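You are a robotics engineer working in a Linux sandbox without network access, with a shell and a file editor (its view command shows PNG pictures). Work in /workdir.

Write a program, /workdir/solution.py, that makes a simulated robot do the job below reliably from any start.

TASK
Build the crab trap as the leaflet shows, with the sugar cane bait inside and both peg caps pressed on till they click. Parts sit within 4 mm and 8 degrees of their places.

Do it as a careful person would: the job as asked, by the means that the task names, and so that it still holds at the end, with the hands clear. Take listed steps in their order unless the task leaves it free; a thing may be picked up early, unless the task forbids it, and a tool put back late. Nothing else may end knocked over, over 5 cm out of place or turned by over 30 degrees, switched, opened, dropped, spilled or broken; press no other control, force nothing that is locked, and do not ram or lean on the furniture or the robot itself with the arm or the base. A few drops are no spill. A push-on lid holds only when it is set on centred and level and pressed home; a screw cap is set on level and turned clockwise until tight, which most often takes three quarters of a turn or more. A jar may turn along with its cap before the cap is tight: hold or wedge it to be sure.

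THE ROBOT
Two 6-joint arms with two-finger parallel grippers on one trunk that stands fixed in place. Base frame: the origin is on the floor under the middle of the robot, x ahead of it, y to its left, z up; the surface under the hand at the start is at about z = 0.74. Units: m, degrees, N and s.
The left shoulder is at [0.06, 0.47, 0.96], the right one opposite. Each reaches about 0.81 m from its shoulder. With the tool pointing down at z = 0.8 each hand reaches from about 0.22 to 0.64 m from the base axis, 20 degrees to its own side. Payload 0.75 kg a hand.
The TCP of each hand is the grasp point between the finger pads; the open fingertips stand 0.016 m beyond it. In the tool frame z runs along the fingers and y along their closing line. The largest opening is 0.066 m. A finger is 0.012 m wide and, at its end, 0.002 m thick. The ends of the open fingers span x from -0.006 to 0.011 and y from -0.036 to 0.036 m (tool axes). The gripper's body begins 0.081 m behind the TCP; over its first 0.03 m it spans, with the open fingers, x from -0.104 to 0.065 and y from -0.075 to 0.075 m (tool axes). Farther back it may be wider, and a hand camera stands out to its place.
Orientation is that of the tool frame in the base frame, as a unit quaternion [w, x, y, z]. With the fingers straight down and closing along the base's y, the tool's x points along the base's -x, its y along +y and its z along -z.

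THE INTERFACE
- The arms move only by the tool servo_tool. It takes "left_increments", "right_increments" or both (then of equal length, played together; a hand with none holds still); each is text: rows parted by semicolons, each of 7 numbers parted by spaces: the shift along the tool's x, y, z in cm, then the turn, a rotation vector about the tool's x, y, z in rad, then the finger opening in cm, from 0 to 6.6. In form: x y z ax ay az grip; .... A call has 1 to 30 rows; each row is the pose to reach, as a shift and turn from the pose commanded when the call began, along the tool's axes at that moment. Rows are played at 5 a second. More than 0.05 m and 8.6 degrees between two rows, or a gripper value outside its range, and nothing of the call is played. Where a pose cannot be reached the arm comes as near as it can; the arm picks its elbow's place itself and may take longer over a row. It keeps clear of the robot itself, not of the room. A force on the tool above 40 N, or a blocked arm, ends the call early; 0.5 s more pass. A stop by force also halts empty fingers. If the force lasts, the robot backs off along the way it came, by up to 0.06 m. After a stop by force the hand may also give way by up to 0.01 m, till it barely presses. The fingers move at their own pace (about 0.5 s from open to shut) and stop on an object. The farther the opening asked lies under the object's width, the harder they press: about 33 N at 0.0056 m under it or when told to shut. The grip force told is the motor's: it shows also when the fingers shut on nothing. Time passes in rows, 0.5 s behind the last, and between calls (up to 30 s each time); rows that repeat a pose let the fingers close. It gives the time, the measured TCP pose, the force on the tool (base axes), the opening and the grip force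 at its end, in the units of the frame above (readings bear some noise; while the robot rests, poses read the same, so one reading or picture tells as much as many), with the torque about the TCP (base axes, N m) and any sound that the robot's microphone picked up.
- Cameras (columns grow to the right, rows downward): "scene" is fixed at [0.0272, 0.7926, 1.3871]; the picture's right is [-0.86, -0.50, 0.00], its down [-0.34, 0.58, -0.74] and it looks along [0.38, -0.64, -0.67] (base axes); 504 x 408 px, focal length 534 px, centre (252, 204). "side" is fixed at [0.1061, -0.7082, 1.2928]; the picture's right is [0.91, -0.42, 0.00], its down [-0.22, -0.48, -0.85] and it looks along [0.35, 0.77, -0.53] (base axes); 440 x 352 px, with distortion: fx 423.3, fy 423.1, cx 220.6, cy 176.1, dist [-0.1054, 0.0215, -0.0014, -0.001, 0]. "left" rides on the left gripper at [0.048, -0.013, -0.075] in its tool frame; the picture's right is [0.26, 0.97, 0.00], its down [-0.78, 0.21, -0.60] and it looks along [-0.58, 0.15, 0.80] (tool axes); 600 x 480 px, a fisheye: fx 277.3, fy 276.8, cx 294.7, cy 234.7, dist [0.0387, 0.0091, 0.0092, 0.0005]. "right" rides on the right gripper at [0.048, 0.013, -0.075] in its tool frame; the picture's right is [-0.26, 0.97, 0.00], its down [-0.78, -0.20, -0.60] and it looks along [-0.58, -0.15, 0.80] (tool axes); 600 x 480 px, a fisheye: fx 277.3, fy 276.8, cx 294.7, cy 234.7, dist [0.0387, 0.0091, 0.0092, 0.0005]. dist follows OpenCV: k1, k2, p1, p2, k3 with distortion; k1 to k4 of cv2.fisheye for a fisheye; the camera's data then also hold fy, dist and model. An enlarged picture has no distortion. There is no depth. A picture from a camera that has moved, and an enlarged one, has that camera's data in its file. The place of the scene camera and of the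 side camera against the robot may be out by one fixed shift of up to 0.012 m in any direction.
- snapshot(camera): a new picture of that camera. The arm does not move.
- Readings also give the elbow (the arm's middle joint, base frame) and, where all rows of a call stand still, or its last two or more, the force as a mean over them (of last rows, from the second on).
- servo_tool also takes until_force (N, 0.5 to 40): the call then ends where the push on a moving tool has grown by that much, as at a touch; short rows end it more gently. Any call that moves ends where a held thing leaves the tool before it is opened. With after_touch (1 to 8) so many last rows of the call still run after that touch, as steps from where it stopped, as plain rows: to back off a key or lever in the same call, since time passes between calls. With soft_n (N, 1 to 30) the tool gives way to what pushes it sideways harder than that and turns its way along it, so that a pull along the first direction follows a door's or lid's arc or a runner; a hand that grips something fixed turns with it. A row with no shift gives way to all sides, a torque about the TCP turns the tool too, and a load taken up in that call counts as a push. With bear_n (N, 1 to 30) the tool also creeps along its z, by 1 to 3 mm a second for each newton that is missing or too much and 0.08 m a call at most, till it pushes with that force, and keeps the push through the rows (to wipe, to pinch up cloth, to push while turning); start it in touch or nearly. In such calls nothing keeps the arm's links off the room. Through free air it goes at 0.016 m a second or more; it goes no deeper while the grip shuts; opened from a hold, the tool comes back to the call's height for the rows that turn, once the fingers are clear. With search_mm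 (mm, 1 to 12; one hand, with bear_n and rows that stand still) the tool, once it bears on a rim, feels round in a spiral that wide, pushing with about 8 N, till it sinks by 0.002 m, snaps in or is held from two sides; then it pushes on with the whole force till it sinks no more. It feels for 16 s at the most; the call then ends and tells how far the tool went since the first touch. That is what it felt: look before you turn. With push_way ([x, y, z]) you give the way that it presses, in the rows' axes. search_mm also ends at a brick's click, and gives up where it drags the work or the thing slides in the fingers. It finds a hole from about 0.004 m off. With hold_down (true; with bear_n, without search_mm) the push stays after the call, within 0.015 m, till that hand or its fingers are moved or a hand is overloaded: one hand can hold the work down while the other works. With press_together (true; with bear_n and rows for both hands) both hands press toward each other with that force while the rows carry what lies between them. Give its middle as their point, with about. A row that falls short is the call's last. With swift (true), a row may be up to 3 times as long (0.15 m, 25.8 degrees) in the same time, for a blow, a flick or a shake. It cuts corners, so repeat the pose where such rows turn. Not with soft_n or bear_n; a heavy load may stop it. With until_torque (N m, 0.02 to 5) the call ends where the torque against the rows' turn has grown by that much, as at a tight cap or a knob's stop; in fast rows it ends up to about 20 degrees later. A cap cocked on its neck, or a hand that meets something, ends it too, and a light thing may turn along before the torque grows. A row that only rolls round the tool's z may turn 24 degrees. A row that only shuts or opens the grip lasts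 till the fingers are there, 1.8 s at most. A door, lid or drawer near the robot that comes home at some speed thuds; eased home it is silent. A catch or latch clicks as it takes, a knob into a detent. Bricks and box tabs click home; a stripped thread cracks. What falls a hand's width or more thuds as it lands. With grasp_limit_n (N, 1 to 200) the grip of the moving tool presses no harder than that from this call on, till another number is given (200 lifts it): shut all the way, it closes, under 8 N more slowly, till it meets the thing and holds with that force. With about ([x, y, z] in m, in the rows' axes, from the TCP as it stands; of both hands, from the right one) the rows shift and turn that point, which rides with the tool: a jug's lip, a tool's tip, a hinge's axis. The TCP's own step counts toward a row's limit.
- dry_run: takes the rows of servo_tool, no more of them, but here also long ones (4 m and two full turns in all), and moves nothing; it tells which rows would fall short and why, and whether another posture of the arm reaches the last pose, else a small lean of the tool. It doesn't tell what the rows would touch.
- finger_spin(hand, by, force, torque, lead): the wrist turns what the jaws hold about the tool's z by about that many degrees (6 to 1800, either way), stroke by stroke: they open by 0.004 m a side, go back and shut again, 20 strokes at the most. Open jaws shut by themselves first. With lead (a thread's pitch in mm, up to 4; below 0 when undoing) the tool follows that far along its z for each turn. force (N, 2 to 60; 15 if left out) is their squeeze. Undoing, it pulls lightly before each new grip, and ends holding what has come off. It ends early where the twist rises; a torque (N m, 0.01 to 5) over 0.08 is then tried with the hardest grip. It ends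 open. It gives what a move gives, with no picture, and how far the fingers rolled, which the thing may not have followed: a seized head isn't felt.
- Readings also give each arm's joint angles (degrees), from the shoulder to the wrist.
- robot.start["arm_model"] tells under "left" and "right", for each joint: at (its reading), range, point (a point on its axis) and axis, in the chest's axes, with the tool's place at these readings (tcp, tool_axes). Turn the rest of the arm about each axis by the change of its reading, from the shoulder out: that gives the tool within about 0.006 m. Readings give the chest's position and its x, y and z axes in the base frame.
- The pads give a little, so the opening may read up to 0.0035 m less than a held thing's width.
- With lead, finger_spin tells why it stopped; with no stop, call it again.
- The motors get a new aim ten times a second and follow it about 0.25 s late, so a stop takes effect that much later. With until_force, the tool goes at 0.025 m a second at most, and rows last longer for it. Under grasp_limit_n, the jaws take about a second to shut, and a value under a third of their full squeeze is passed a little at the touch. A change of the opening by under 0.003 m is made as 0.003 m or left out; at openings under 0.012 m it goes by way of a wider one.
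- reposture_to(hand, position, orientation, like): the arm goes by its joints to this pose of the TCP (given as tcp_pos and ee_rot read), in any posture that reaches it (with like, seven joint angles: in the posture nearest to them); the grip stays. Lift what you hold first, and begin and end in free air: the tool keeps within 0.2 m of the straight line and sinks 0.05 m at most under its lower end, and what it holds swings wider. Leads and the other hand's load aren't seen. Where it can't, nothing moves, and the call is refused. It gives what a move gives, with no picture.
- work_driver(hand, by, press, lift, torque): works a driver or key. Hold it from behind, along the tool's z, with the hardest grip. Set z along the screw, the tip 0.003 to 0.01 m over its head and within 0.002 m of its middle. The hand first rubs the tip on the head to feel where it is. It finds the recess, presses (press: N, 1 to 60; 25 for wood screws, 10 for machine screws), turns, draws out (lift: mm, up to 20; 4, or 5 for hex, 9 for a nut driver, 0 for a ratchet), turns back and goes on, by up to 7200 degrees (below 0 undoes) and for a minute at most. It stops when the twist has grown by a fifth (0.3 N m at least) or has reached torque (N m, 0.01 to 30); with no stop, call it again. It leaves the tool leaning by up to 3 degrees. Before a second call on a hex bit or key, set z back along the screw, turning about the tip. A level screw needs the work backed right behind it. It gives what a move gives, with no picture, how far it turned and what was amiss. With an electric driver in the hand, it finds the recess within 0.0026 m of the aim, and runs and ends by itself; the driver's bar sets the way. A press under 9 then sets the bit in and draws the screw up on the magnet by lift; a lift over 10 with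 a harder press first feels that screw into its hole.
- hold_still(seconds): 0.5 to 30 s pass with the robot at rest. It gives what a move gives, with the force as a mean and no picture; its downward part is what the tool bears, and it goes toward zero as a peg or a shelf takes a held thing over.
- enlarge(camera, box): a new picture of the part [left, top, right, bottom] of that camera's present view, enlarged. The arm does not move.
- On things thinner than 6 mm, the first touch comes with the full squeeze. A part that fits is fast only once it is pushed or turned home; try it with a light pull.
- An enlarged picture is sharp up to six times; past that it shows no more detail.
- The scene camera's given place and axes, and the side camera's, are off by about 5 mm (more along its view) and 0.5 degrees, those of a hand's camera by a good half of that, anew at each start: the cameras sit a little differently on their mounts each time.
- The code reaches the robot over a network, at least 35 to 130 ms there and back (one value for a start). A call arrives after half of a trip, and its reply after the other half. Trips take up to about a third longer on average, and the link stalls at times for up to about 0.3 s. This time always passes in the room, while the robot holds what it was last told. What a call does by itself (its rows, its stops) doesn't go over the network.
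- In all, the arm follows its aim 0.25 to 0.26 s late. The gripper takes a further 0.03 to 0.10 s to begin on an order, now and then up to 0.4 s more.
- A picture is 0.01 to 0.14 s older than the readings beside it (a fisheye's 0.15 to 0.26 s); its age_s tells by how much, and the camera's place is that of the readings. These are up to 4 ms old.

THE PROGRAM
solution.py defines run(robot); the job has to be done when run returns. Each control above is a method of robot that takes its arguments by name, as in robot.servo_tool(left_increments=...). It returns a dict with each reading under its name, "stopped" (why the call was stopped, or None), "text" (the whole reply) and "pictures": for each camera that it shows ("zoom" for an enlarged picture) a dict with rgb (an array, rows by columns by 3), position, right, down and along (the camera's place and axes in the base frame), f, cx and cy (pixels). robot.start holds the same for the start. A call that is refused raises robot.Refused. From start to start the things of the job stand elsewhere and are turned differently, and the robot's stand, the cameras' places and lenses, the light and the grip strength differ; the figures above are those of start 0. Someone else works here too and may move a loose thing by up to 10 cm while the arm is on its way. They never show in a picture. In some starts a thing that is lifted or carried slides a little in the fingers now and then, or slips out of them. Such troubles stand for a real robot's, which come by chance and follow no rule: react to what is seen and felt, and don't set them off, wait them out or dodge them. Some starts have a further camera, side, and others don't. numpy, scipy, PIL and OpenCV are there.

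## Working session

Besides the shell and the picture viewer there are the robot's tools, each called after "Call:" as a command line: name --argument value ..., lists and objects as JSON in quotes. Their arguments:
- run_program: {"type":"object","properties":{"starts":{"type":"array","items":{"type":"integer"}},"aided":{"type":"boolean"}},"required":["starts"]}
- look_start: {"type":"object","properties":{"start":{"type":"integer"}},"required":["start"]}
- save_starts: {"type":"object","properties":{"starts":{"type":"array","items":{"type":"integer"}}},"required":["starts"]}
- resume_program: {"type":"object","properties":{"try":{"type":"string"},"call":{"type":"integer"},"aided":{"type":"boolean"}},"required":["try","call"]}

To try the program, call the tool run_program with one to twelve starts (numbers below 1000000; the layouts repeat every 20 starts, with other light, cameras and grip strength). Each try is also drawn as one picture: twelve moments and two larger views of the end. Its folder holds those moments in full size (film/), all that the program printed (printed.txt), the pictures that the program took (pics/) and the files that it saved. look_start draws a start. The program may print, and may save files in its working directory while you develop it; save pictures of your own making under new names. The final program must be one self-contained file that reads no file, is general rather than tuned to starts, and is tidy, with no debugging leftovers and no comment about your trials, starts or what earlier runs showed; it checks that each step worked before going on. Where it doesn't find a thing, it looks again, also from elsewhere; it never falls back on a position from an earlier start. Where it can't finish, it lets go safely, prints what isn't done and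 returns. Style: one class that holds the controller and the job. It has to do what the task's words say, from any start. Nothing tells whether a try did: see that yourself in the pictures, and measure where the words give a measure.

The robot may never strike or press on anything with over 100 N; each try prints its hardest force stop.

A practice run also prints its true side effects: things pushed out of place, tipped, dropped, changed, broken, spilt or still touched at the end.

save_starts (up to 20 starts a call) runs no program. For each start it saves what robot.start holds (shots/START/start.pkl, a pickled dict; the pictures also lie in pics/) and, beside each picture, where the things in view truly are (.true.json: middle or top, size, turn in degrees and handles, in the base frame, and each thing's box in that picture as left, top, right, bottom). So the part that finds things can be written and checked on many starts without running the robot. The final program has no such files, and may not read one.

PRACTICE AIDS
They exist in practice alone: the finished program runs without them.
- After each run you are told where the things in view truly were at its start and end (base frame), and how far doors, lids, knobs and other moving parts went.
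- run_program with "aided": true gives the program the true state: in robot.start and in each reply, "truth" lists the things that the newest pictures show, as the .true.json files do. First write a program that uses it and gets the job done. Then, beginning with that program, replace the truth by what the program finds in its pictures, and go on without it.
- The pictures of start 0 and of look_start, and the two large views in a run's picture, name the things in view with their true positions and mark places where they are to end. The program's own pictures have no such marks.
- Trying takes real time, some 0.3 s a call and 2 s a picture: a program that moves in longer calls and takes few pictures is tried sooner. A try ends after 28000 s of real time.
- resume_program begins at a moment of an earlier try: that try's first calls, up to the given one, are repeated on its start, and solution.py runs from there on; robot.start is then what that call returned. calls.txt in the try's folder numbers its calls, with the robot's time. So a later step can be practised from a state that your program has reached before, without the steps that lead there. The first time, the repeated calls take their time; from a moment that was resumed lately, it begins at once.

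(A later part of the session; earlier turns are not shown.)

```bash
cd /workdir; bash dev/L.sh 048 248 196 280 190; ls runs/048_start248 runs/048_start248/pics | head -40; cat src/c_vision.py
```

```text
[196] LOOK r trap 629 0.75/0.8/0 frame 504 0.73/0.8/0 grille 25 0.24/0.5/0!! 
[196] dragged [338 -100] -93 astray 4 twist 0.3 [1.1 -0.3] F [8 10 -4]
[200] LOOK r trap 638 0.77/0.9/0 frame 478 0.75/0.9/1 grille 74 0.41/0.6/0!! <grille 0.68/143> 
[200] WAY grille right 1 grip [-2 0 73] [-0.09 0 -1]
[202] LOOK r trap 257 0.81/1.0/2 frame 58 0.82/1.0/0 stick 20 0.43/1.0/0!! grille 104 0.44/0.2/14!! (w 93 0.43/3) 
[202] TROUBLE the grille is not where it was
[207] LOOK r trap 384 0.73/0.7/2 frame 240 0.67/0.8/3 grille 94 0.45/0.7/13!! (w 96 0.47/10) <grille 0.69/79 0.68/79> 
[209] LOOK r <grille 0.68/79> trap 518 0.67/0.8/2 frame 319 0.68/0.8/2 grille 86 0.36/0.9/1!! (w 66 0.42/14) <grille 0.74/91 0.71/65> 
[211] REVIEW grille [-13.4 9.9 0.1 0 0 0] 0.82
[211] LOOK r <grille 0.74/91 0.69/83> trap 304 0.74/0.5/3 frame 172 0.69/0.5/3 grille 77 0.57/0.5/8 (w 77 0.59/5) <grille 0.82/96 0.81/96> 
[211] WAY grille right 2 grip [2 0 73] [0.09 0 -1]
[213] LOOK r trap 400 0.79/0.8/2 frame 135 0.78/0.8/1 grille 104 0.45/0.2/7!! (w 151 0.52/2) 
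[213] TROUBLE the grille is not where it was
[218] LOOK r trap 424 0.73/0.7/1 frame 277 0.69/0.7/2 grille 94 0.44/0.7/12!! (w 84 0.43/37) <grille 0.67/70 0.66/78> 
[220] LOOK r <grille 0.68/77 0.65/79> trap 561 0.68/0.9/3 frame 345 0.71/0.9/3 grille 86 0.35/0.8/0!! (w 65 0.40/15) <grille 0.76/80 0.69/91> 
[222] LOOK r <grille 0.76/80 0.73/81> trap 178 0.78/0.5/2 frame 124 0.77/0.5/3 grille 99 0.59/0.6/10 (w 78 0.56/1) <grille 0.60/95> 
[222] WAY grille right 3 grip [-2 0 73] [-0.09 0 -1]
[224] LOOK r trap 278 0.80/1.0/2 frame 65 0.78/1.0/1 grille 109 0.48/0.4/9!! (w 99 0.41/3) <grille 0.70/136 0.69/154> 
[224] TROUBLE the grille is not where it was
[229] LOOK r trap 431 0.72/0.8/1 frame 279 0.67/0.8/3 grille 92 0.46/0.7/19!! (w 95 0.48/11) <grille 0.68/76 0.65/78> 
[231] LOOK r <grille 0.67/78 0.63/71> trap 558 0.68/0.8/2 frame 338 0.73/0.9/3 board 115 0.44/0.8/0!! grille 85 0.34/0.9/3!! (w 65 0.42/19) <grille 0.72/73 0.72/88> 
[233] LOOK r <grille 0.72/90 0.72/82> trap 100 0.77/0.7/1 frame 83 0.77/0.7/2 grille 78 0.60/0.5/21 (w 73 0.52/5) <grille 0.64/96 0.62/97> 
[233] WAY grille right 4 grip [2 0 73] [0.09 0 -1]
[235] LOOK r trap 424 0.78/0.9/1 frame 167 0.75/0.9/1 grille 151 0.49/0.5/11!! (w 152 0.50/3) <grille 0.73/97 0.70/151> 
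[235] TROUBLE the grille is not where it was
[240] LOOK r trap 432 0.74/0.8/1 frame 280 0.69/0.8/2 grille 96 0.47/0.7/9!! (w 96 0.47/9) 
[242] LOOK r <grille 0.67/71 0.67/74> trap 548 0.68/0.9/3 frame 331 0.72/0.9/4 board 116 0.50/0.8/0!! grille 87 0.34/0.8/3!! (w 65 0.46/10) <grille 0.69/84 0.69/93> 
[244] LOOK r <grille 0.74/82 0.72/91> trap 321 0.77/0.8/1 frame 195 0.74/0.8/4 grille 76 0.56/0.6/2 (w 76 0.58/1) <grille 0.73/95 0.72/95> 
[244] WAY grille right 5 grip [-5 0 72] [0.26 0 -0.97]
[246] LOOK r trap 244 0.81/1.0/2 frame 58 0.79/1.0/0 grille 141 0.52/0.5/4 (w 144 0.57/5) 
[248] LOOK r trap 174 0.81/1.0/0 frame 51 0.81/1.0/1 grille 168 0.42/0.6/3!! (w 172 0.49/6) 
[248] TROUBLE the grille is not where it was
[253] LOOK r trap 431 0.74/0.7/1 frame 281 0.70/0.7/1 grille 96 0.38/0.7/3!! (w 97 0.45/6) <grille 0.69/71 0.66/77> 
[255] LOOK r <grille 0.68/78 0.66/80> trap 551 0.67/0.8/2 frame 333 0.72/0.8/3 board 115 0.44/0.8/0!! grille 89 0.28/0.8/2!! (w 65 0.44/11) <grille 0.71/89 0.70/91> 
[257] LOOK r <grille 0.72/82 0.67/91> trap 280 0.75/0.8/1 frame 187 0.73/0.8/1 grille 99 0.36/0.6/2!! (w 97 0.59/12) 
[257] WAY grille right 6 grip [1 0 74] [-0.42 0 -0.91]
[259] LOOK r trap 331 0.77/1.0/2 frame 128 0.73/1.0/1 grille 120 0.49/0.4/9!! (w 133 0.44/25) 
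[259] TROUBLE the grille is not where it was
[264] LOOK r trap 421 0.73/0.7/1 frame 274 0.69/0.7/1 grille 93 0.48/0.7/20!! (w 95 0.49/12) <grille 0.68/78 0.67/79> 
[266] LOOK r <grille 0.68/78 0.67/79> trap 550 0.68/0.8/2 frame 339 0.71/0.8/2 grille 86 0.36/0.8/3!! (w 65 0.39/18) <grille 0.75/83 0.70/93> 
[268] LOOK r <grille 0.70/83 0.69/92> trap 210 0.77/0.4/2 frame 144 0.75/0.4/2 grille 75 0.56/0.5/1 (w 98 0.58/7) <grille 0.60/97 0.60/95> 
[268] WAY grille right 6 grip [5 0 72] [-0.26 0 -0.97]
[270] REVIEW grille [124.3 32.9 0 0 0 0] 0.81
[270] LOOK r trap 507 0.75/0.8/1 frame 262 0.71/0.8/1 grille 145 0.50/0.5/5!! (w 145 0.49/1) <grille 0.81/148 0.78/92> 
[270] TROUBLE the grille stands otherwise than it seemed
[272] WAY grille right 7 grip [19 -1 72] [-0.17 0.14 -0.98]
[274] LOOK r trap 190 0.66/1.0/2 frame 102 0.52/1.0/4 
[276] LOOK r trap 90 0.66/1.0/9 frame 56 0.58/1.0/9 rack 694 0.79/0.9/62!! grille 90 0.67/0.9/1 (w 90 0.69/1) 
[278] took [-1.6 4.4 -2.4 -0.6 0.2 0.4]
runs/048_start248:
calls.pkl
calls.txt
film
film.png
fits.pkl
look_0005.jpg
look_0007.jpg
look_0010.jpg
look_0013.jpg
look_0015.jpg
look_0017.jpg
look_0019.jpg
look_0024.jpg
look_0025.jpg
look_0027.jpg
look_0028.jpg
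look_0037.jpg
look_0038.jpg
look_0040.jpg
look_0041.jpg
look_0045.jpg
look_0046.jpg
look_0049.jpg
look_0051.jpg
look_0054.jpg
look_0056.jpg
look_0058.jpg
look_0060.jpg
look_0062.jpg
look_0064.jpg
look_0066.jpg
look_0068.jpg
look_0070.jpg
look_0072.jpg
look_0076.jpg
look_0079.jpg
look_0081.jpg
look_0086.jpg
look_0087.jpg
class Trouble(Exception):
    """Something did not go as it should; lost is a thing that has to be sought for that."""

    def __init__(self, message, lost=None):
        super().__init__(message)
        self.lost = lost


class Node(SimpleNamespace):
    """A pose in the tree of what is known; it equals only itself."""

    __eq__, __ne__, __hash__ = object.__eq__, object.__ne__, object.__hash__


class CrabTrapBuilder:
    """Sees the parts, moves the arms and builds the trap."""

    # Uncertainties, as three shifts and three turns.
    JOINT_DOUBT = (0.6, 0.8, 0.8, 1.8, 1.8, 3.0)
    SAG_DOUBT = (0.7, 0.7, 0.7, 0.15, 0.15, 0.15)
    MOUNT_DOUBT = (3.0, 3.0, 3.5, 0.3, 0.3, 0.3)
    SHAPE_DOUBT = (0.12, 0.12, 0.12, 0.06, 0.06, 0.06)
    TRAP_DOUBT = (0.8, 0.8, 0.8, 0.3, 0.3, 0.4)

    def __init__(self, robot):
        self.robot, self.reply = robot, robot.start
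        self.faults = (Trouble, robot.Refused, ValueError)
        self.random = np.random.default_rng(0)
        self.shapes = {kind: build_shape(**shape) for kind, shape in SHAPES.items()}
        self.heard, self.slid, self.hints, self.inspected = "", False, {}, []
        self.begin()

    # ---- What is known: a tree of poses with one covariance ----

    def begin(self):
        """Knows nothing but the latest readings and how the cameras sit on the hands."""
        start, latest = self.robot.start, self.reply
        self.covariance, self.nodes, self.things, self.jumps = np.zeros((0, 0)), [], [], 0
        self.arms = [self.new_arm(hand) for hand in HANDS]
        self.read(start)
        for arm in self.arms:
            self.calibrate_mount(self.view(arm, start["pictures"][arm.hand]))
        self.read(latest)

    def new_node(self, parent, pose, **fields):
        first = len(self.covariance)
        self.covariance = np.pad(self.covariance, (0, 6))
        node = Node(slot=slice(first, first + 6), parent=parent, pose=pose, **fields)
        self.nodes.append(node)
        return node

    def new_arm(self, hand):
        start = self.robot.start
        read, picture = self.read_pose(start, hand), start["pictures"][hand]
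        camera = shift(*picture["position"] * 1000)
        camera[:3, :3] = Rotation.from_matrix(
            np.c_[picture["right"], picture["down"], picture["along"]]).as_matrix()
        arm = self.new_node(None, read, hand=hand, offsets=np.zeros(6), command=read,
                            anchored=False, q=self.read_angles(start, hand), opening=66.0,
                            held=None, span=0.0, slide=np.zeros(6), cast=np.ones(3, np.float32),
                            setbacks=[])
        arm.tool = self.new_node(arm, shift(), shape=self.shapes["hand"])
        arm.camera = self.new_node(arm.tool, inverse(read) @ camera)
        self.covariance[arm.slot, arm.slot] = np.diag(np.radians(self.JOINT_DOUBT) ** 2)
        self.doubt(arm.tool, self.SAG_DOUBT)
        self.doubt(arm.camera, self.MOUNT_DOUBT)
        return arm

    def new_thing(self, kind, pose):
        thing = self.new_node(None, pose, kind=kind, shape=self.shapes[kind], fitted=False,
                              relays=0, misses=0)
        self.things.append(thing)
        return thing

    def other(self, arm):
        return self.arms[arm is self.arms[0]]

    def all(self, kind):
        return [thing for thing in self.things if thing.kind == kind]

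    def group(self, thing):
        """A thing and the parts that ride on it."""
        return [thing] + [part for part in self.things if part.parent is thing]

    def stand(self, thing):
        """The rack or the tray, whichever a part of this kind is kept on."""
        return self.all("rack" if thing.kind in PLATES else "tray")[0]

    def trap(self):
        return [part for frame in self.all("frame") for part in self.group(frame)]

    @staticmethod
    def read_pose(reply, hand):
        pose = shift(*np.array(reply[hand + "_tcp_pos"]) * 1000)
        pose[:3, :3] = Rotation.from_quat(np.roll(reply[hand + "_ee_rot"], -1)).as_matrix()
        return pose

    def read_angles(self, reply, hand):
        """The joint angles by the tool's pose, which is read more finely, or else as read."""
        q = joint_angles(hand, self.read_pose(reply, hand))
        side = -1 if hand == "left" else 1
        told = np.delete(reply[hand + "_joint angles"], 2) * (side, 1, 1, side, 1, side)
        return told if np.isnan(q).any() else q

    def read(self, reply):
        """Takes in a reply's readings. An arm's sag is forgotten as its posture changes."""
        self.reply, self.proofs = reply, {}
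        self.heard += str(reply.get("heard") or "")
        for arm in self.arms:
            q = self.read_angles(reply, arm.hand)
            keep = np.exp(-length(q - arm.q) / 60)
            self.doubt(arm.tool, np.sqrt(1 - keep ** 2) * np.array(self.SAG_DOUBT), keep)
            arm.tool.pose = twisted(shift(), keep * difference(arm.tool.pose, shift()))
            arm.q, arm.pose = q, tool_pose(arm.hand, q + arm.offsets)
            arm.width = reply[arm.hand + "_width"] * 1000

    def where(self, node):
        return shift() if node is None else self.where(node.parent) @ node.pose

    @staticmethod
    def spread(sigma, lever=(0, 0, 0)):
        """Covariance of a twist whose turns are about a point at -lever from its origin."""
        root = np.diag(np.r_[sigma[:3], np.radians(sigma[3:])])
        root[:3, 3:] = np.cross(root[3:, 3:], lever).T
        return root @ root.T

    def doubt(self, node, sigma, keep=1.0, pivot=None):
        """Makes a pose less certain, in its parent's axes; keep scales what was known."""
        self.covariance[node.slot] *= keep
        self.covariance[:, node.slot] *= keep
        lever = np.zeros(3) if pivot is None else node.pose[:3, 3] - pivot
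        self.covariance[node.slot, node.slot] += self.spread(sigma, lever)

    def attach(self, thing, parent, pose, sigma, pivot=None):
        thing.parent, thing.pose = parent, pose
        self.doubt(thing, sigma, 0.0, pivot)

    def sensitivity(self, node, point):
        """How a point that rides on a node shifts and turns with each unknown."""
        result = np.zeros((6, len(self.covariance)))
        while node is not None:
            if hasattr(node, "offsets"):
                result[:, node.slot] = jacobian(node.hand, node.q + node.offsets, point)
            else:
                axes = self.where(node.parent)[:3, :3].T
                result[:, node.slot] = np.block([
                    [axes, 0 * axes], [np.cross(axes, point - self.where(node)[:3, 3]), axes]]).T
            node = node.parent
        return result

    def learn(self, link, fit):
        """Kalman update by a fit; link tells how the fitted pose depends on the unknowns."""
        gain = self.covariance @ link.T
        change = gain @ fit.pull
        self.covariance -= gain @ fit.weight @ gain.T
        self.covariance = (self.covariance + self.covariance.T) / 2
        for node in self.nodes:
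            if hasattr(node, "offsets"):
                node.offsets += np.degrees(change[node.slot])
                node.pose = tool_pose(node.hand, node.q + node.offsets)
            else:
                node.pose = twisted(node.pose, change[node.slot])

    # ---- Seeing ----

    def view(self, arm, picture=None):
        """A picture of the hand's camera, evenly exposed, with the fingers masked."""
        picture = picture or self.robot.snapshot(camera=arm.hand)["pictures"][arm.hand]
        view = SimpleNamespace(
            arm=arm, edges={}, lens=np.r_[picture["dist"][::-1], 1],
            focal=np.array([picture["f"], picture["fy"]]),
            centre=np.array([picture["cx"], picture["cy"]]) - 0.5)
        image = cv2.GaussianBlur(picture["rgb"].astype(np.float32), (0, 0), 0.7) / arm.cast
        view.clear = self.clear_pixels(view, image.shape[:2])
        view.image = image * float(np.clip(95 / np.median(image[view.clear]), 0.8, 2.0))
        view.paints, view.tones = paint_map(view), np.log(view.image + 15)
        return view

    def clear_pixels(self, view, size):
        """The pixels that show the room, not the fingers or the lens's dark rim."""
        rows, columns = np.indices(size)
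        mask = (np.hypot(columns - view.centre[0], rows - view.centre[1]) > 315) | (rows > 440)
        mask = np.pad(mask[1:-1, 1:-1], 1, constant_values=True).astype(np.uint8)
        for piece, side in itertools.product(FINGER_PIECES, (1, -1)):
            points = apply(inverse(view.arm.camera.pose),
                           np.add(piece, (0, view.arm.width / 2, 0)) * (1, side, 1))
            ahead = points[points[:, 2] >= 1]
            cuts = [ahead + (point - ahead) * (ahead[:, 2:] - 1) / (ahead[:, 2:] - point[2])
                    for point in points[points[:, 2] < 1]]
            points = np.vstack([ahead] + cuts)
            order = cv2.convexHull(np.float32(points[:, :2] / points[:, 2:]), returnPoints=False)
            hull = unit(points[order.ravel()])
            rim = np.linspace(hull, np.roll(hull, -1, 0), 8, axis=1).reshape(-1, 3)
            cv2.fillPoly(mask, [np.round(project(view, rim)).astype(np.int32)], 1)
        return cv2.dilate(mask, np.ones((7, 7), np.uint8)) == 0

    def pixels(self, view, points):
        return project(view, apply(inverse(self.where(view.arm.camera)), points))

    def in_sight(self, view, thing, points, moved):
        """Indices of a thing's points that nothing else hides; moved holds poses on trial."""
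        camera = self.where(view.arm.camera)
        seen = np.flatnonzero(pixel_values(view.clear, self.pixels(view, points))
                              & ~hidden(PLATFORM, points, camera[:3, 3]))
        for other in self.things + [self.other(view.arm).tool]:
            if other is not thing and len(seen):
                back = inverse(moved[other] if other in moved else self.where(other))
                local, eye = apply(back, points[seen]), apply(back, camera[:3, 3])
                aside = length(np.cross(unit(local - eye), other.shape.middle - eye))
                if aside.min() < length(other.shape.size) / 2:
                    seen = seen[~hidden(other.shape, local, eye)]
        return seen

    def outline(self, view, group, pose):
        """Visible edge points, about three pixels apart, their directions, and which are outer.

        The group is a thing at this pose followed by the parts that ride on it. A held plate's
        creases count too, lest they be taken for the outer edges close beside them.
        """
        if group[0].kind == "fingers":
            points, directions = np.split(group[0].edges, 2, axis=1)
            return apply(pose, points), directions @ pose[:3, :3].T, np.ones(len(points), bool)
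        moved = {group[0]: pose, **{part: pose @ part.pose for part in group[1:]}}
        found = []
        for part, place in moved.items():
            eye = apply(inverse(place), self.where(view.arm.camera)[:3, 3])
            edges = np.vstack([part.shape.edges, contour(part.shape, eye)])
            edges = edges[np.isin(facing(edges, eye), (0, self.creased(view, part)))]
            sight = edges[:, :3] - eye
            across = length(np.cross(unit(sight), edges[:, 3:6]))
            spacing = 2 * view.focal[0] * across / length(sight)
            edges = edges[np.arange(len(edges)) * 0.618034 % 1 < spacing / 3]
            edges = edges[~hidden(part.shape, edges[:, :3], eye)]
            points = apply(place, rounded(edges, part.shape.bevel, eye))
            seen = self.in_sight(view, part, points, moved)
            found.append(np.c_[points, edges[:, 3:6] @ place[:3, :3].T, facing(edges, eye)][seen])
        found = np.vstack(found)
        return found[:, :3], found[:, 3:6], found[:, 6] == 0

    def creased(self, view, part):
        return part.kind in PLATES and part is self.other(view.arm).held

    def painted_points(self, view, group, pose):
        """Points of a thing at which its colours should show, and these colours."""
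        if group[0].kind == "fingers":
            return np.zeros((0, 3)), np.zeros(0, int)
        inner = apply(pose, group[0].shape.inner)
        seen = self.in_sight(view, group[0], inner, {part: pose @ part.pose for part in group[1:]})
        return inner[seen], group[0].shape.coats[seen]

    def linearise(self, view, points, directions, origin):
        """Pixels and normals of edge points, and how a twist moves them along the normals."""
        back = inverse(self.where(view.arm.camera))
        local = apply(back, points)
        pixels = project(view, local)
        slopes = np.stack([project(view, local + 0.01 * axis) - pixels
                           for axis in back[:3, :3].T], axis=1) / 0.01
        normals = unit(np.einsum("nij,ni->nj", slopes, directions))[:, ::-1] * (-1, 1)
        push = np.einsum("nij,nj->ni", slopes, normals)
        return pixels, normals, np.c_[push, np.cross(points - origin, push)]

    def search(self, view, group, pose, prior):
        """The pose within the prior whose edges and colour best match the picture."""
        points, directions, _ = self.outline(view, group, pose)
        if len(points) < 10:
            return pose
        some = self.random.permutation(len(points))[:110]
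        points, origin = points[some], pose[:3, 3]
        _, normals, slopes = self.linearise(view, points, directions[some], origin)
        values, vectors = np.linalg.eigh(prior)
        root = vectors * np.sqrt(np.maximum(values, 0))
        motion = (slopes @ root).T @ (slopes @ root) / len(points)
        reach = np.sqrt(np.trace(motion))
        if reach < 1.3:
            return pose
        bins = bins_of(normals)
        inner, coats = (values[:40] for values in self.painted_points(view, group, pose))
        points = np.vstack([points, inner])
        back = inverse(self.where(view.arm.camera))
        blurs = [blur for blur in (5.0, 2.5) if reach > 1.6 * blur] + [1.2, 1.2]
        samples = 1.3 * self.random.standard_normal((int(min(2000, 200 * reach)), 6))
        for blur in blurs:
            twists = samples @ root.T
            turns = back[:3, :3] @ Rotation.from_rotvec(twists[:, 3:]).as_matrix()
            local = ((points - origin) @ np.swapaxes(turns, 1, 2)
                     + apply(back, origin + twists[:, :3])[:, None])
            pixels = project(view, local.astype(np.float32))
            score = pixel_values(edge_map(view, blur), pixels[:, :len(bins)], bins).mean(1)
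            score = score * np.sqrt(blur)
            if len(inner):
                score += 0.25 * pixel_values(view.paints, pixels[:, len(bins):], coats).mean(1)
            best = samples[np.argsort(0.002 * (samples ** 2).sum(1) - score)[:25]]
            jitter = np.linalg.cholesky(inverse(2 * np.eye(6) + 3 * motion / blur ** 2))
            samples = np.vstack([best, np.repeat(best, 20, 0)
                                 + self.random.standard_normal((500, 6)) @ jitter.T])
        return twisted(pose, root @ best[0])

    def fit(self, view, group, start, prior, guess=None):
        """Fits a group's edges to the picture; None where too little of it is in sight."""
        prior = prior + self.spread(self.TRAP_DOUBT if len(group) > 1 else self.SHAPE_DOUBT)
        pose = self.search(view, group, start, prior) if guess is None else guess
        for widths in ((2.0, 1.4), (1.0, 0.8, 0.8)):
            points, directions, outer = self.outline(view, group, pose)
            if outer.sum() < 10:
                return None
            points, directions = apply(inverse(pose), points), directions @ pose[:3, :3]
            for width in widths:
                pixels, normals, slopes = self.linearise(
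                    view, apply(pose, points), directions @ pose[:3, :3].T, pose[:3, 3])
                offsets, support = edge_offsets(view, pixels, normals, width)
                weighted = slopes.T * support * 0.5 / width ** 2
                information = weighted @ slopes
                blend = inverse(np.eye(6) + information @ prior)
                pull = blend @ weighted @ (offsets + slopes @ difference(pose, start))
                pose = twisted(start, prior @ pull)
        inner, coats = self.painted_points(view, group, pose)
        colours = pixel_values(view.paints, self.pixels(view, inner), coats)
        return SimpleNamespace(
            pose=pose, pull=pull, weight=blend @ information, surprise=pull @ prior @ pull,
            count=outer.sum(), edges=support[outer].mean(), shown=len(inner),
            colour=colours.mean() if len(inner) > 3 else 1.0)

    def link(self, view, thing):
        """How the thing's pose against the camera depends on the unknowns."""
        origin = self.where(thing)[:3, 3]
        return self.sensitivity(thing, origin) - self.sensitivity(view.arm.camera, origin)

    def slack(self, thing):
        """Covariance of a shift that a thing may have made unnoticed."""
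        if thing.fitted:
            return self.spread((1, 1, 1.5, 1, 2.5, 1))
        if thing.parent:
            return self.spread((5, 0.1, 8, 0.3, 7, 0.3), thing.pose[:3, 3] - PAD)
        if self.racked(thing):
            along = thing.pose[:3, 0]
            return np.kron(np.diag([6, np.radians(2)]) ** 2, np.outer(along, along))
        return self.spread((6, 6, 0, 0, 0, 4))

    def racked(self, thing):
        """Whether a thing is a plate that stands in the rack."""
        return (thing.kind in PLATES and not thing.parent
                and (abs(inverse(self.stand(thing).pose) @ thing.pose)[:2, 3] < (130, 85)).all())

    def keep_in_slot(self, plate):
        """Takes in that both ends of a plate stand in the nearest slot of the rack."""
        rack, ends = self.all("rack")[0], apply(plate.pose, [(-50, 0, 0), (50, 0, 0)])
        link = rack.pose[:3, 1] @ np.array(
            [self.sensitivity(plate, end) - self.sensitivity(rack, end) for end in ends])[:, :3]
        across = apply(inverse(rack.pose), ends)[:, 1]
        miss = min((slot - across for slot in RACK_SLOTS), key=length)
        weight = inverse(link @ self.covariance @ link.T + 0.6 ** 2 * np.eye(2))
        self.learn(link, SimpleNamespace(pull=weight @ miss, weight=weight))

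    def track(self, view, group, thorough=False):
        """Refines a group's pose by a picture: True, False where it isn't there, None if unseen.

        A thorough look also tries farther off, unless a fuller view has just borne the pose out.
        """
        thing = group[0]
        link, pose = self.link(view, thing), self.where(thing)
        prior = link @ self.covariance @ link.T
        fit = self.fit(view, group, pose, prior)
        self.note("fit", view, group, fit)
        if fit is None:
            return None
        proven = self.convincing(fit) and fit.count < self.proofs.get(thing, 0)
        if thorough and not proven and (fit.edges < 0.68 or fit.surprise > 15):
            own = link[:, thing.slot]
            wider = self.fit(view, group, pose, prior + own @ self.slack(thing) @ own.T)
            self.note("wider", view, group, wider)
            if wider and self.outdoes(thing, wider, fit):
                self.covariance[thing.slot, thing.slot] += self.slack(thing)
                fit = wider
        if self.convincing(fit):
            self.learn(link, fit)
            if thing is not self.other(view.arm).held:
                self.proofs[thing] = max(fit.count, self.proofs.get(thing, 0))
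            return True
        return False if fit.count > 20 or fit.shown > 0.7 * len(thing.shape.inner) else None

    def outdoes(self, thing, wider, fit):
        """Whether a fit farther off is clearly the better, and not by hiding faint edges."""
        sunk = thing.fitted and wider.pose[2, 3] < (thing.parent.pose @ thing.seat)[2, 3] - 3
        if sunk or not self.convincing(wider) or wider.edges < 0.55:
            return False
        return not self.convincing(fit) or (
            wider.edges > fit.edges + 0.02 + 0.9 / np.sqrt(fit.count)
            and wider.count > 0.7 * fit.count)

    @staticmethod
    def convincing(fit):
        return fit.edges > 0.5 and fit.colour > 0.1 and fit.surprise < 40

    def calibrate_mount(self, view):
        """Finds the camera's place on the hand and its colour cast by the grey fingers."""
        arm = view.arm
        first, last = FINGER_EDGES[:, :3], FINGER_EDGES[:, 3:]
        points = np.linspace(first, last, 16)[1:-1].reshape(-1, 3) + (0, arm.width / 2, 0)
        edges = np.c_[points, np.tile(unit(last - first), (14, 1))]
        edges = np.vstack([edges, edges * (1, -1, 1, 1, -1, 1)])
        fingers = SimpleNamespace(kind="fingers", edges=edges)
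        bare = SimpleNamespace(**{**vars(view), "edges": {}, "clear": np.ones_like(view.clear)})
        tool = self.where(arm.tool)
        link = self.sensitivity(arm.tool, tool[:3, 3]) - self.sensitivity(arm.camera, tool[:3, 3])
        fit = self.fit(bare, [fingers], tool, link @ self.covariance @ link.T)
        self.note("fit", view, [fingers], fit)
        if self.convincing(fit):
            self.learn(link, fit)
        grey = view.image[5:400, 90:-90][~self.clear_pixels(view, view.clear.shape)[5:400, 90:-90]]
        grey = grey[grey.sum(1) < np.percentile(grey.sum(1), 60)] + 1
        arm.cast = np.clip(np.median(grey / grey[:, 1:2], axis=0), 0.7, 1.4) ** 0.6

    def note(self, *what):
        pass
```

```bash
cd /workdir; ls runs/048_start248/look_02[0-7]* runs/048_start248/*.pkl; python3 dev/mont.py /tmp/a.png 2 700 runs/048_start248/look_0200.jpg runs/048_start248/look_0202.jpg runs/048_start248/look_0207.jpg runs/048_start248/look_0211.jpg; cat src/d_find.py
```

```text
runs/048_start248/calls.pkl
runs/048_start248/fits.pkl
runs/048_start248/look_0200.jpg
runs/048_start248/look_0202.jpg
runs/048_start248/look_0207.jpg
runs/048_start248/look_0209.jpg
runs/048_start248/look_0211.jpg
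runs/048_start248/look_0213.jpg
runs/048_start248/look_0218.jpg
runs/048_start248/look_0220.jpg
runs/048_start248/look_0222.jpg
runs/048_start248/look_0224.jpg
runs/048_start248/look_0229.jpg
runs/048_start248/look_0231.jpg
runs/048_start248/look_0233.jpg
runs/048_start248/look_0235.jpg
runs/048_start248/look_0240.jpg
runs/048_start248/look_0242.jpg
runs/048_start248/look_0244.jpg
runs/048_start248/look_0246.jpg
runs/048_start248/look_0248.jpg
runs/048_start248/look_0253.jpg
runs/048_start248/look_0255.jpg
runs/048_start248/look_0257.jpg
runs/048_start248/look_0259.jpg
runs/048_start248/look_0264.jpg
runs/048_start248/look_0266.jpg
runs/048_start248/look_0268.jpg
runs/048_start248/look_0270.jpg
runs/048_start248/look_0274.jpg
runs/048_start248/look_0276.jpg
runs/048_start248/looks.pkl
runs/048_start248/start.pkl
runs/048_start248/step_0015.pkl
runs/048_start248/step_0046.pkl
runs/048_start248/step_0125.pkl
runs/048_start248/step_0178.pkl
runs/048_start248/step_0211.pkl
runs/048_start248/step_0222.pkl
runs/048_start248/step_0233.pkl
runs/048_start248/step_0244.pkl
runs/048_start248/step_0257.pkl
runs/048_start248/step_0268.pkl
runs/048_start248/step_0272.pkl
runs/048_start248/step_0331.pkl
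runs/048_start248/step_0364.pkl
runs/048_start248/step_0370.pkl
runs/048_start248/step_0402.pkl
runs/048_start248/step_0462.pkl
runs/048_start248/step_0498.pkl
runs/048_start248/step_0548.pkl
runs/048_start248/step_0606.pkl
runs/048_start248/trouble_0202.pkl
runs/048_start248/trouble_0213.pkl
runs/048_start248/trouble_0224.pkl
runs/048_start248/trouble_0235.pkl
runs/048_start248/trouble_0248.pkl
runs/048_start248/trouble_0259.pkl
runs/048_start248/trouble_0270.pkl
runs/048_start248/trouble_0368.pkl

    # ---- Finding ----

    def heights(self, things):
        """A map of the bench in the tray's axes: how high a part would stand at each place.

        Where there is no standing, off the bench or on another part, it is very high.
        """
        tray, corner = self.all("tray")[0].pose, BENCH[::2]
        heights = np.zeros((np.diff(BENCH)[::-2] / MAP_CELL).astype(int), np.float32)
        blocks = [(tray, box, 999) for box in NEIGHBOURS] + [(shift(), PLATFORM.boxes[0], 999)]
        blocks += [(self.where(thing), box, box[5] if thing.kind in STANDS else 999)
                   for thing in things for box in thing.shape.bounds]
        for pose, box, height in sorted(blocks, key=lambda block: block[2]):
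            cells = (apply(inverse(tray) @ pose, corners(box))[:, :2] - corner) / MAP_CELL
            cv2.fillConvexPoly(heights, cv2.convexHull(np.round(cells).astype(np.int32)), height)
        heights[[0, -1]] = heights[:, [0, -1]] = 999
        return heights

    def on_map(self, values, points):
        """A map's values under these points."""
        local = apply(inverse(self.all("tray")[0].pose), points)
        return pixel_values(values, (local[..., :2] - BENCH[::2]) / MAP_CELL)

    @staticmethod
    def stances(thing):
        """The ways that a thing can stand or lie on a spot."""
        spins = range(0, 360, 5)
        if thing.kind in STANDS:
            spins = range(-120, -59, 5)
        elif thing.kind in SMALL:
            spins = (0,) if thing.kind in ROUND else range(0, 180, 15)
        found = list(turn("z", spins))
        if thing.kind in SMALL:
            found += list(turn("z", range(0, 360, 15)) @ thing.shape.lying)
        return np.array(found)

    def places(self, view, thing):
        """Poses in which a thing could be, where the picture shows its colour."""
        kind, shape = thing.kind, thing.shape
        if kind in PLATES or kind == "stick":
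            slots = itertools.product(range(-80, 81, 4), RACK_SLOTS) if kind in PLATES else [(0, 0)]
            poses = level(self.stand(thing).pose, TABLE) @ [shift(*slot) for slot in slots]
        else:
            step = 4.0 if min(shape.size[:2]) < 30 else 8.0
            spots = np.mgrid[180:700:step, -600:700:step, TABLE:TABLE + 1].reshape(3, -1).T
            pixels = self.pixels(view, spots + (0, 0, 45 if kind == "rack" else 12))
            colours = pixel_values(view.paints, pixels)[:, np.unique(shape.coats)]
            spots, stances = spots[colours.max(1) > 0.5], self.stances(thing)
            poses = np.tile(stances, (len(spots), 1, 1))
            poses[:, :3, 3] += np.repeat(spots, len(stances), axis=0)
        return poses

    def grounded(self, thing, poses):
        """Those poses that are clear of other parts, raised onto the stand under them."""
        if thing.kind == "tray":
            return poses
        reach = np.maximum(thing.shape.size / 2 - 7, 0) * (thing.kind != "stick")
        foot = thing.shape.middle + np.linspace((-1, 0, 0), (1, 0, 0), 25) * reach
        heights = self.heights(other for other in self.things
                               if other is not thing and not other.parent)
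        heights[:int(OVERHANG / MAP_CELL) + 3] = 999
        under = self.on_map(heights, apply(poses, foot)).max(1)
        poses[:, 2, 3] += under
        return poses[under < {"lever": 19, "frame": 1, "roof": 1}.get(thing.kind, 11)]

    def colouring(self, view, shape, poses, count):
        """How well a shape's colours show inside it, and not round it, at each pose.

        Only what stands out from the ground round it counts, as a shade may tint that alike.
        """
        local = (inverse(self.where(view.arm.camera)) @ poses).astype(np.float32)
        inside, outside = (project(view, apply(local, points[:count]))
                           for points in (shape.inner, shape.outer))
        ground = np.median(pixel_values(view.tones, outside), axis=1, keepdims=True)

        def painted(pixels, coats):
            contrast = np.minimum(length(pixel_values(view.tones, pixels) - ground) / 0.3, 1)
            return (pixel_values(view.paints, pixels, coats) * contrast).mean(1)

        return painted(inside, shape.coats[:count]) - 0.5 * painted(outside, shape.paint)

    def edging(self, view, shape, poses, count):
        """How well a shape's edges show at each pose, give or take a few pixels."""
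        local = (inverse(self.where(view.arm.camera)) @ poses).astype(np.float32)
        points, directions = shape.edges[:count, :3], shape.edges[:count, 3:6]
        pixels = project(view, apply(local, points))
        normals = (project(view, apply(local, points + directions)) - pixels)[..., ::-1] * (-1, 1)
        return pixel_values(edge_map(view, 2.5), pixels, bins_of(normals)).mean(1)

    def likely_places(self, view, thing, within):
        """The few poses that match best, by colour and a large thing's edges, no two alike."""
        shape, poses = thing.shape, self.places(view, thing)
        if within:
            away = apply(poses, shape.middle) - apply(self.where(thing), shape.middle)
            poses = poses[length(away[:, :2]) < within]
        distance = length(poses[:, :3, 3] - self.where(view.arm.camera)[:3, 3])
        poses = self.grounded(thing, poses[distance < 545 + 0.4 * length(shape.size)])
        for count, keep in ((12, 4000), (70, 600)):
            score = self.colouring(view, shape, poses, count)
            poses, score = poses[score > 0.15], score[score > 0.15]
            if shape.size[1] > 50:
                score += 4 * self.edging(view, shape, poses, 2 * count)
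            poses = poses[np.argsort(-score)[:keep]]
        marks = apply(poses, corners(np.c_[-shape.size, shape.size] / 2) + shape.middle)
        left, found = np.ones(len(poses), bool), []
        while left.any() and len(found) < 8:
            found.append(left.argmax())
            left &= length(marks - marks[found[-1]]).max(1) > 10 + 0.06 * length(shape.size)
        return [*poses[found], *poses[~lies(poses)][:2]]

    def whole(self, thing, fit):
        """Whether enough of a thing is in sight to tell how it stands."""
        return fit.shown > (0.55 if len(self.group(thing)) < 3 else 0.25) * len(thing.shape.inner)

    def merit(self, view, thing, fit):
        return fit.edges + 0.3 * self.colouring(view, thing.shape, fit.pose[None], 70)[0]

    def other_stances(self, view, thing, place):
        """Poses that could be mistaken for this one."""
        middle = apply(place, thing.shape.middle)
        if thing.kind in ("frame", "roof", "lever"):
            return [shift(*middle) @ turn("z", 180) @ shift(*-middle) @ place]
        sight = middle - self.where(view.arm.camera)[:3, 3]
        if thing.kind not in SMALL or length(sight) > 330:
            return []
        poses = self.stances(thing)[::2]
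        rise = TABLE + apply(poses, thing.shape.middle)[:, 2] - middle[2]
        poses[:, :3, 3] += (middle + np.outer(rise, sight / sight[2])) * (1, 1, 0) + (0, 0, TABLE)
        return self.grounded(thing, poses)

    def spot(self, view, thing, within=None):
        """The best fit of a thing in the picture, anywhere or near its last place, or None.

        From afar a small part is rather taken to stand than to lie. A fit that is not quite
        good enough is a hint where to look more closely, and counts for more when seen again.
        """
        fits, scope = [], 16 if thing.kind == "tray" else 3

        def weigh(poses, spin_doubt):
            for pose in poses:
                link = self.sensitivity(view.arm.camera, pose[:3, 3])
                prior = link @ self.covariance @ link.T
                prior += self.spread((scope, scope, 0, 0, 0, spin_doubt))
                fit = self.fit(view, self.group(thing), pose, prior)
                if fit and self.convincing(fit) and self.whole(thing, fit):
                    fit.merit = self.merit(view, thing, fit) - lies(pose) * 2 / fit.count
                    spin = turn("z", np.degrees(difference(fit.pose, pose)[5]))
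                    fit.place = shift(*fit.pose[:2, 3]) @ spin @ shift(*-pose[:2, 3]) @ pose
                    fits.append(fit)
            fits.sort(key=lambda fit: -fit.merit)

        weigh(self.likely_places(view, thing, within), 4)
        if not fits:
            return None
        weigh(self.other_stances(view, thing, fits[0].place), 8)
        self.note("spot", view, thing, fits)
        middle = apply(fits[0].place, thing.shape.middle)
        again = any(length(middle - point) < 15 for point in self.inspected)
        margin = fits[0].merit + 0.07 * again - 0.7 - 0.85 / np.sqrt(fits[0].count)
        if margin > 0:
            self.hints.pop(thing.kind, None)
            return fits[0]
        if margin > -0.18 and not within:
            self.hints[thing.kind] = middle
        return None

    def adopt(self, view, thing, found):
        """Forgets where a thing was and takes it to be where it was spotted."""
        spins = turn("z", (0,) if lies(found.place) else ALIKE[thing.kind])
        if thing.kind == "bait":
            spins = np.vstack([spins, spins @ thing.shape.reversed])
        spin = spins[((found.place @ spins) * thing.pose)[:, :3, :3].sum((1, 2)).argmax()]
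        self.attach(thing, None, found.place @ spin, (50, 50, 0.05, 0.02, 0.02, 15))
        thing.misses = 0
        if self.racked(thing):
            self.keep_in_slot(thing)
        link = self.link(view, thing)
        prior = link @ self.covariance @ link.T
        fit = self.fit(view, self.group(thing), thing.pose, prior, found.pose @ spin)
        if fit:
            self.learn(link, fit)

    def review(self, view, thing):
        """Spots a loose thing afresh, and tells whether that gave a better pose for it."""
        link = self.link(view, thing)
        kept = self.fit(view, self.group(thing), thing.pose, link @ self.covariance @ link.T)
        if kept is None or not self.whole(thing, kept):
            return False
        sound = self.convincing(kept)
        found = self.spot(view, thing, 35 if sound else 130)
        if not found or sound and found.merit < self.merit(view, thing, kept) + 0.025:
            return False
        self.note("review", thing.kind, difference(found.place, thing.pose), found.merit)
        self.jumps += length(apply(found.place - thing.pose, thing.shape.middle)) > 30
        self.adopt(view, thing, found)
        return True

    def shows_hole(self, view, thing):
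        """Whether the picture shows a hole in what is taken to be a round part's top."""
        pose, top = self.where(thing), thing.shape.size[2]
        sight = unit(self.where(view.arm.camera)[:3, 3] - apply(pose, (0, 0, top)))
        points = np.vstack([circle(0, 0, radius, top, 12)[0] for radius in (1.2, 7.5)])
        pixels = self.pixels(view, apply(pose, points))
        if sight @ pose[:3, 2] < 0.3 or not pixel_values(view.clear, pixels).all():
            return False
        middle, ring = np.median(pixel_values(view.image, pixels).sum(1).reshape(2, -1), axis=1)
        self.note("hole", middle, ring)
        return middle < 0.55 * ring

    def missing(self):
        """The kinds of the things that are yet to be found."""
        return [kind for i, kind in enumerate(KIT) if KIT[:i].count(kind) >= len(self.all(kind))]

    def rather_rack(self, view, roof):
        """Whether a fit of the roof is rather the rack, which looks like it from above."""
        rack = self.spot(view, Node(kind="rack", shape=self.shapes["stocked rack"]))
        return (rack and length((rack.place - roof.place)[:2, 3]) < 70
                and rack.merit > roof.merit - 0.1)

    def stock_rack(self, stocked):
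        for rack in self.all("rack"):
            rack.shape = self.shapes["stocked rack" if stocked else "rack"]

    def can_seek(self, view, kind):
        """Whether the tray is known, and for a plate the rack well enough to tell its slots."""
        if kind not in PLATES:
            return kind == "tray" or bool(self.all("tray"))
        links = [self.link(view, rack)[:2] for rack in self.all("rack")]
        return any(np.trace(link @ self.covariance @ link.T) < 6 ** 2 for link in links)

    def discover(self, view):
        """Seeks in a picture all that is missing. Boards not yet found count as the rack's."""
        for kind in self.missing():
            self.stock_rack(False)
            if not self.can_seek(view, kind):
                continue
            shape = self.shapes["stocked rack" if kind == "rack" else kind]
            found = self.spot(view, Node(kind=kind, shape=shape))
            if found and not (kind == "roof" and self.rather_rack(view, found)):
                thing = self.new_thing(kind, found.place)
                thing.shape = shape
                self.adopt(view, thing, found)
        self.stock_rack(not self.all("board"))

    def look(self, arm, *sought):
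        """Takes a picture and refines every thing in it; tells of the sought ones what it found."""
        return self.study(self.view(arm), sought)

    def study(self, view, sought=(), afresh=()):
        """Tracks all things, and spots afresh those that are amiss and those asked for."""
        trap, found = self.trap(), {}
        for plate in filter(self.racked, self.things):
            self.keep_in_slot(plate)
        if len(trap) > 1:
            found[trap[0]] = self.track(view, trap, trap[0] in sought)
        for thing in sorted(self.things, key=lambda thing: -length(thing.shape.size)):
            seen = self.track(view, [thing], thing in sought and thing not in found)
            found.setdefault(thing, seen)
        for thing, seen in found.items():
            near = length((self.where(thing) - self.where(view.arm.camera))[:3, 3]) < 400
            amiss = seen is False and (near or thing in sought)
            loose = not thing.parent and thing.kind not in STANDS
            if loose and (amiss or thing in afresh) and self.review(view, thing):
                found[thing] = True
            thing.misses = 0 if found[thing] else thing.misses + amiss
        self.note("look", view)
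        return [found[thing] for thing in sought]

    def vantage(self, arms, point, distance, tilt, spin, limbs=()):
        """The arm and pose to see a point from about this distance and direction, if any."""
        table = np.array(list(itertools.product(
            range(-30, 21, 10), range(-60, 61, 15), (1.2, 1.0, 0.85, 0.7))))
        poses = turn("z", spin + table[:, 1]) @ turn("y", -tilt - table[:, 0]) @ DOWN
        sight = CAMERA + np.outer(distance * table[:, 2], (-0.15, 0, 0.99))
        poses[:, :3, 3] = point - np.einsum("nij,nj->ni", poses[:, :3, :3], sight)
        blind = hidden(PLATFORM, apply(poses, CAMERA), np.array([point[0] - 18, point[1], TABLE]))
        costs = (((table - (0, 0, 1)) / (10, 25, 0.15)) ** 2).sum(1) + 50 * blind + np.array([
            self.strain(arm, poses, 0) + 15 * bool(arm.held) + self.crowding(
                self.room(arm, poses, self.balls(arm), [*self.obstacles(arm.held), *limbs]) - 25)
            for arm in arms])
        which, best = np.unravel_index(costs.argmin(), costs.shape)
        return [(arms[which], poses[best])] if np.isfinite(costs.min()) else []

    def lookout(self, point, distance, tilt, spin=0):
        """Yields a picture of a point from about this distance and direction, if within reach."""
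        for arm, pose in self.vantage(self.arms, point, distance, tilt, spin):
            with contextlib.suppress(Trouble):
                self.make_way(arm)
                self.travel(arm, pose, None if arm.held else 66)
            yield self.view(arm)

    def tour(self, lost=None, sway=25):
        """Pictures of the bench from one place after another, first of where a thing was."""
        self.hints, self.inspected = {}, []
        if lost:
            point = apply(self.where(lost), lost.shape.middle)
            for distance, tilt in ((330, 8), (400, 25)):
                yield from self.lookout((*point[:2], TABLE), distance, tilt)
        for number, (x, y, distance, tilt) in enumerate(LOOKOUTS):
            while self.hints and (lost or number > 2):
                kind, point = self.hints.popitem()
                if sum(length(point - other) < 30 for other in self.inspected) < 2:
                    self.inspected.append(point)
                    yield from self.lookout(point, 220 + 0.6 * length(self.shapes[kind].size),
                                            *self.random.uniform((0, -40), (20, 40)))
            tray = self.all("tray")[0].pose if self.all("tray") else FIRST_GLANCE
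            spin = self.random.uniform(-sway, sway)
            yield from self.lookout(apply(tray, (x, y, 0)), distance, tilt, spin)

    def survey(self):
        """Looks along the bench until every part is found, then closely at the frame.

        What later pictures do not bear out is forgotten. All is, after two tours in vain or
        when things seem to keep jumping, as they do once a picture has been misread.
        """
        for attempt in range(3):
            if attempt:
                self.begin()
            trust, views = {}, itertools.chain(self.tour(sway=15 * attempt), self.tour())
            for number, view in enumerate(views):
                known = list(self.things)
                for thing, seen in zip(known, self.study(view, known, known)):
                    trust[thing] = 1 if seen else trust.get(thing, 0) - (seen is False)
                    if trust[thing] < 0 and thing.kind not in STANDS:
                        self.things.remove(thing)
                self.discover(view)
                self.note("survey", view)
                if self.jumps > 2 and attempt < 2:
                    break
                if number >= 2 and not self.missing():
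                    return self.seek(self.all("frame")[0])
        raise Trouble("the bench shows no " + ", ".join(self.missing()))

    def seek(self, thing):
        """Looks for a thing that was not where it was thought to be."""
        for view in self.tour(thing):
            if self.study(view, [thing], [thing])[0] and thing.kind not in SMALL:
                return
            found = self.spot(view, thing)
            if found:
                return self.adopt(view, thing, found)
        raise Trouble(f"the {thing.kind} is nowhere to be seen", thing)
```

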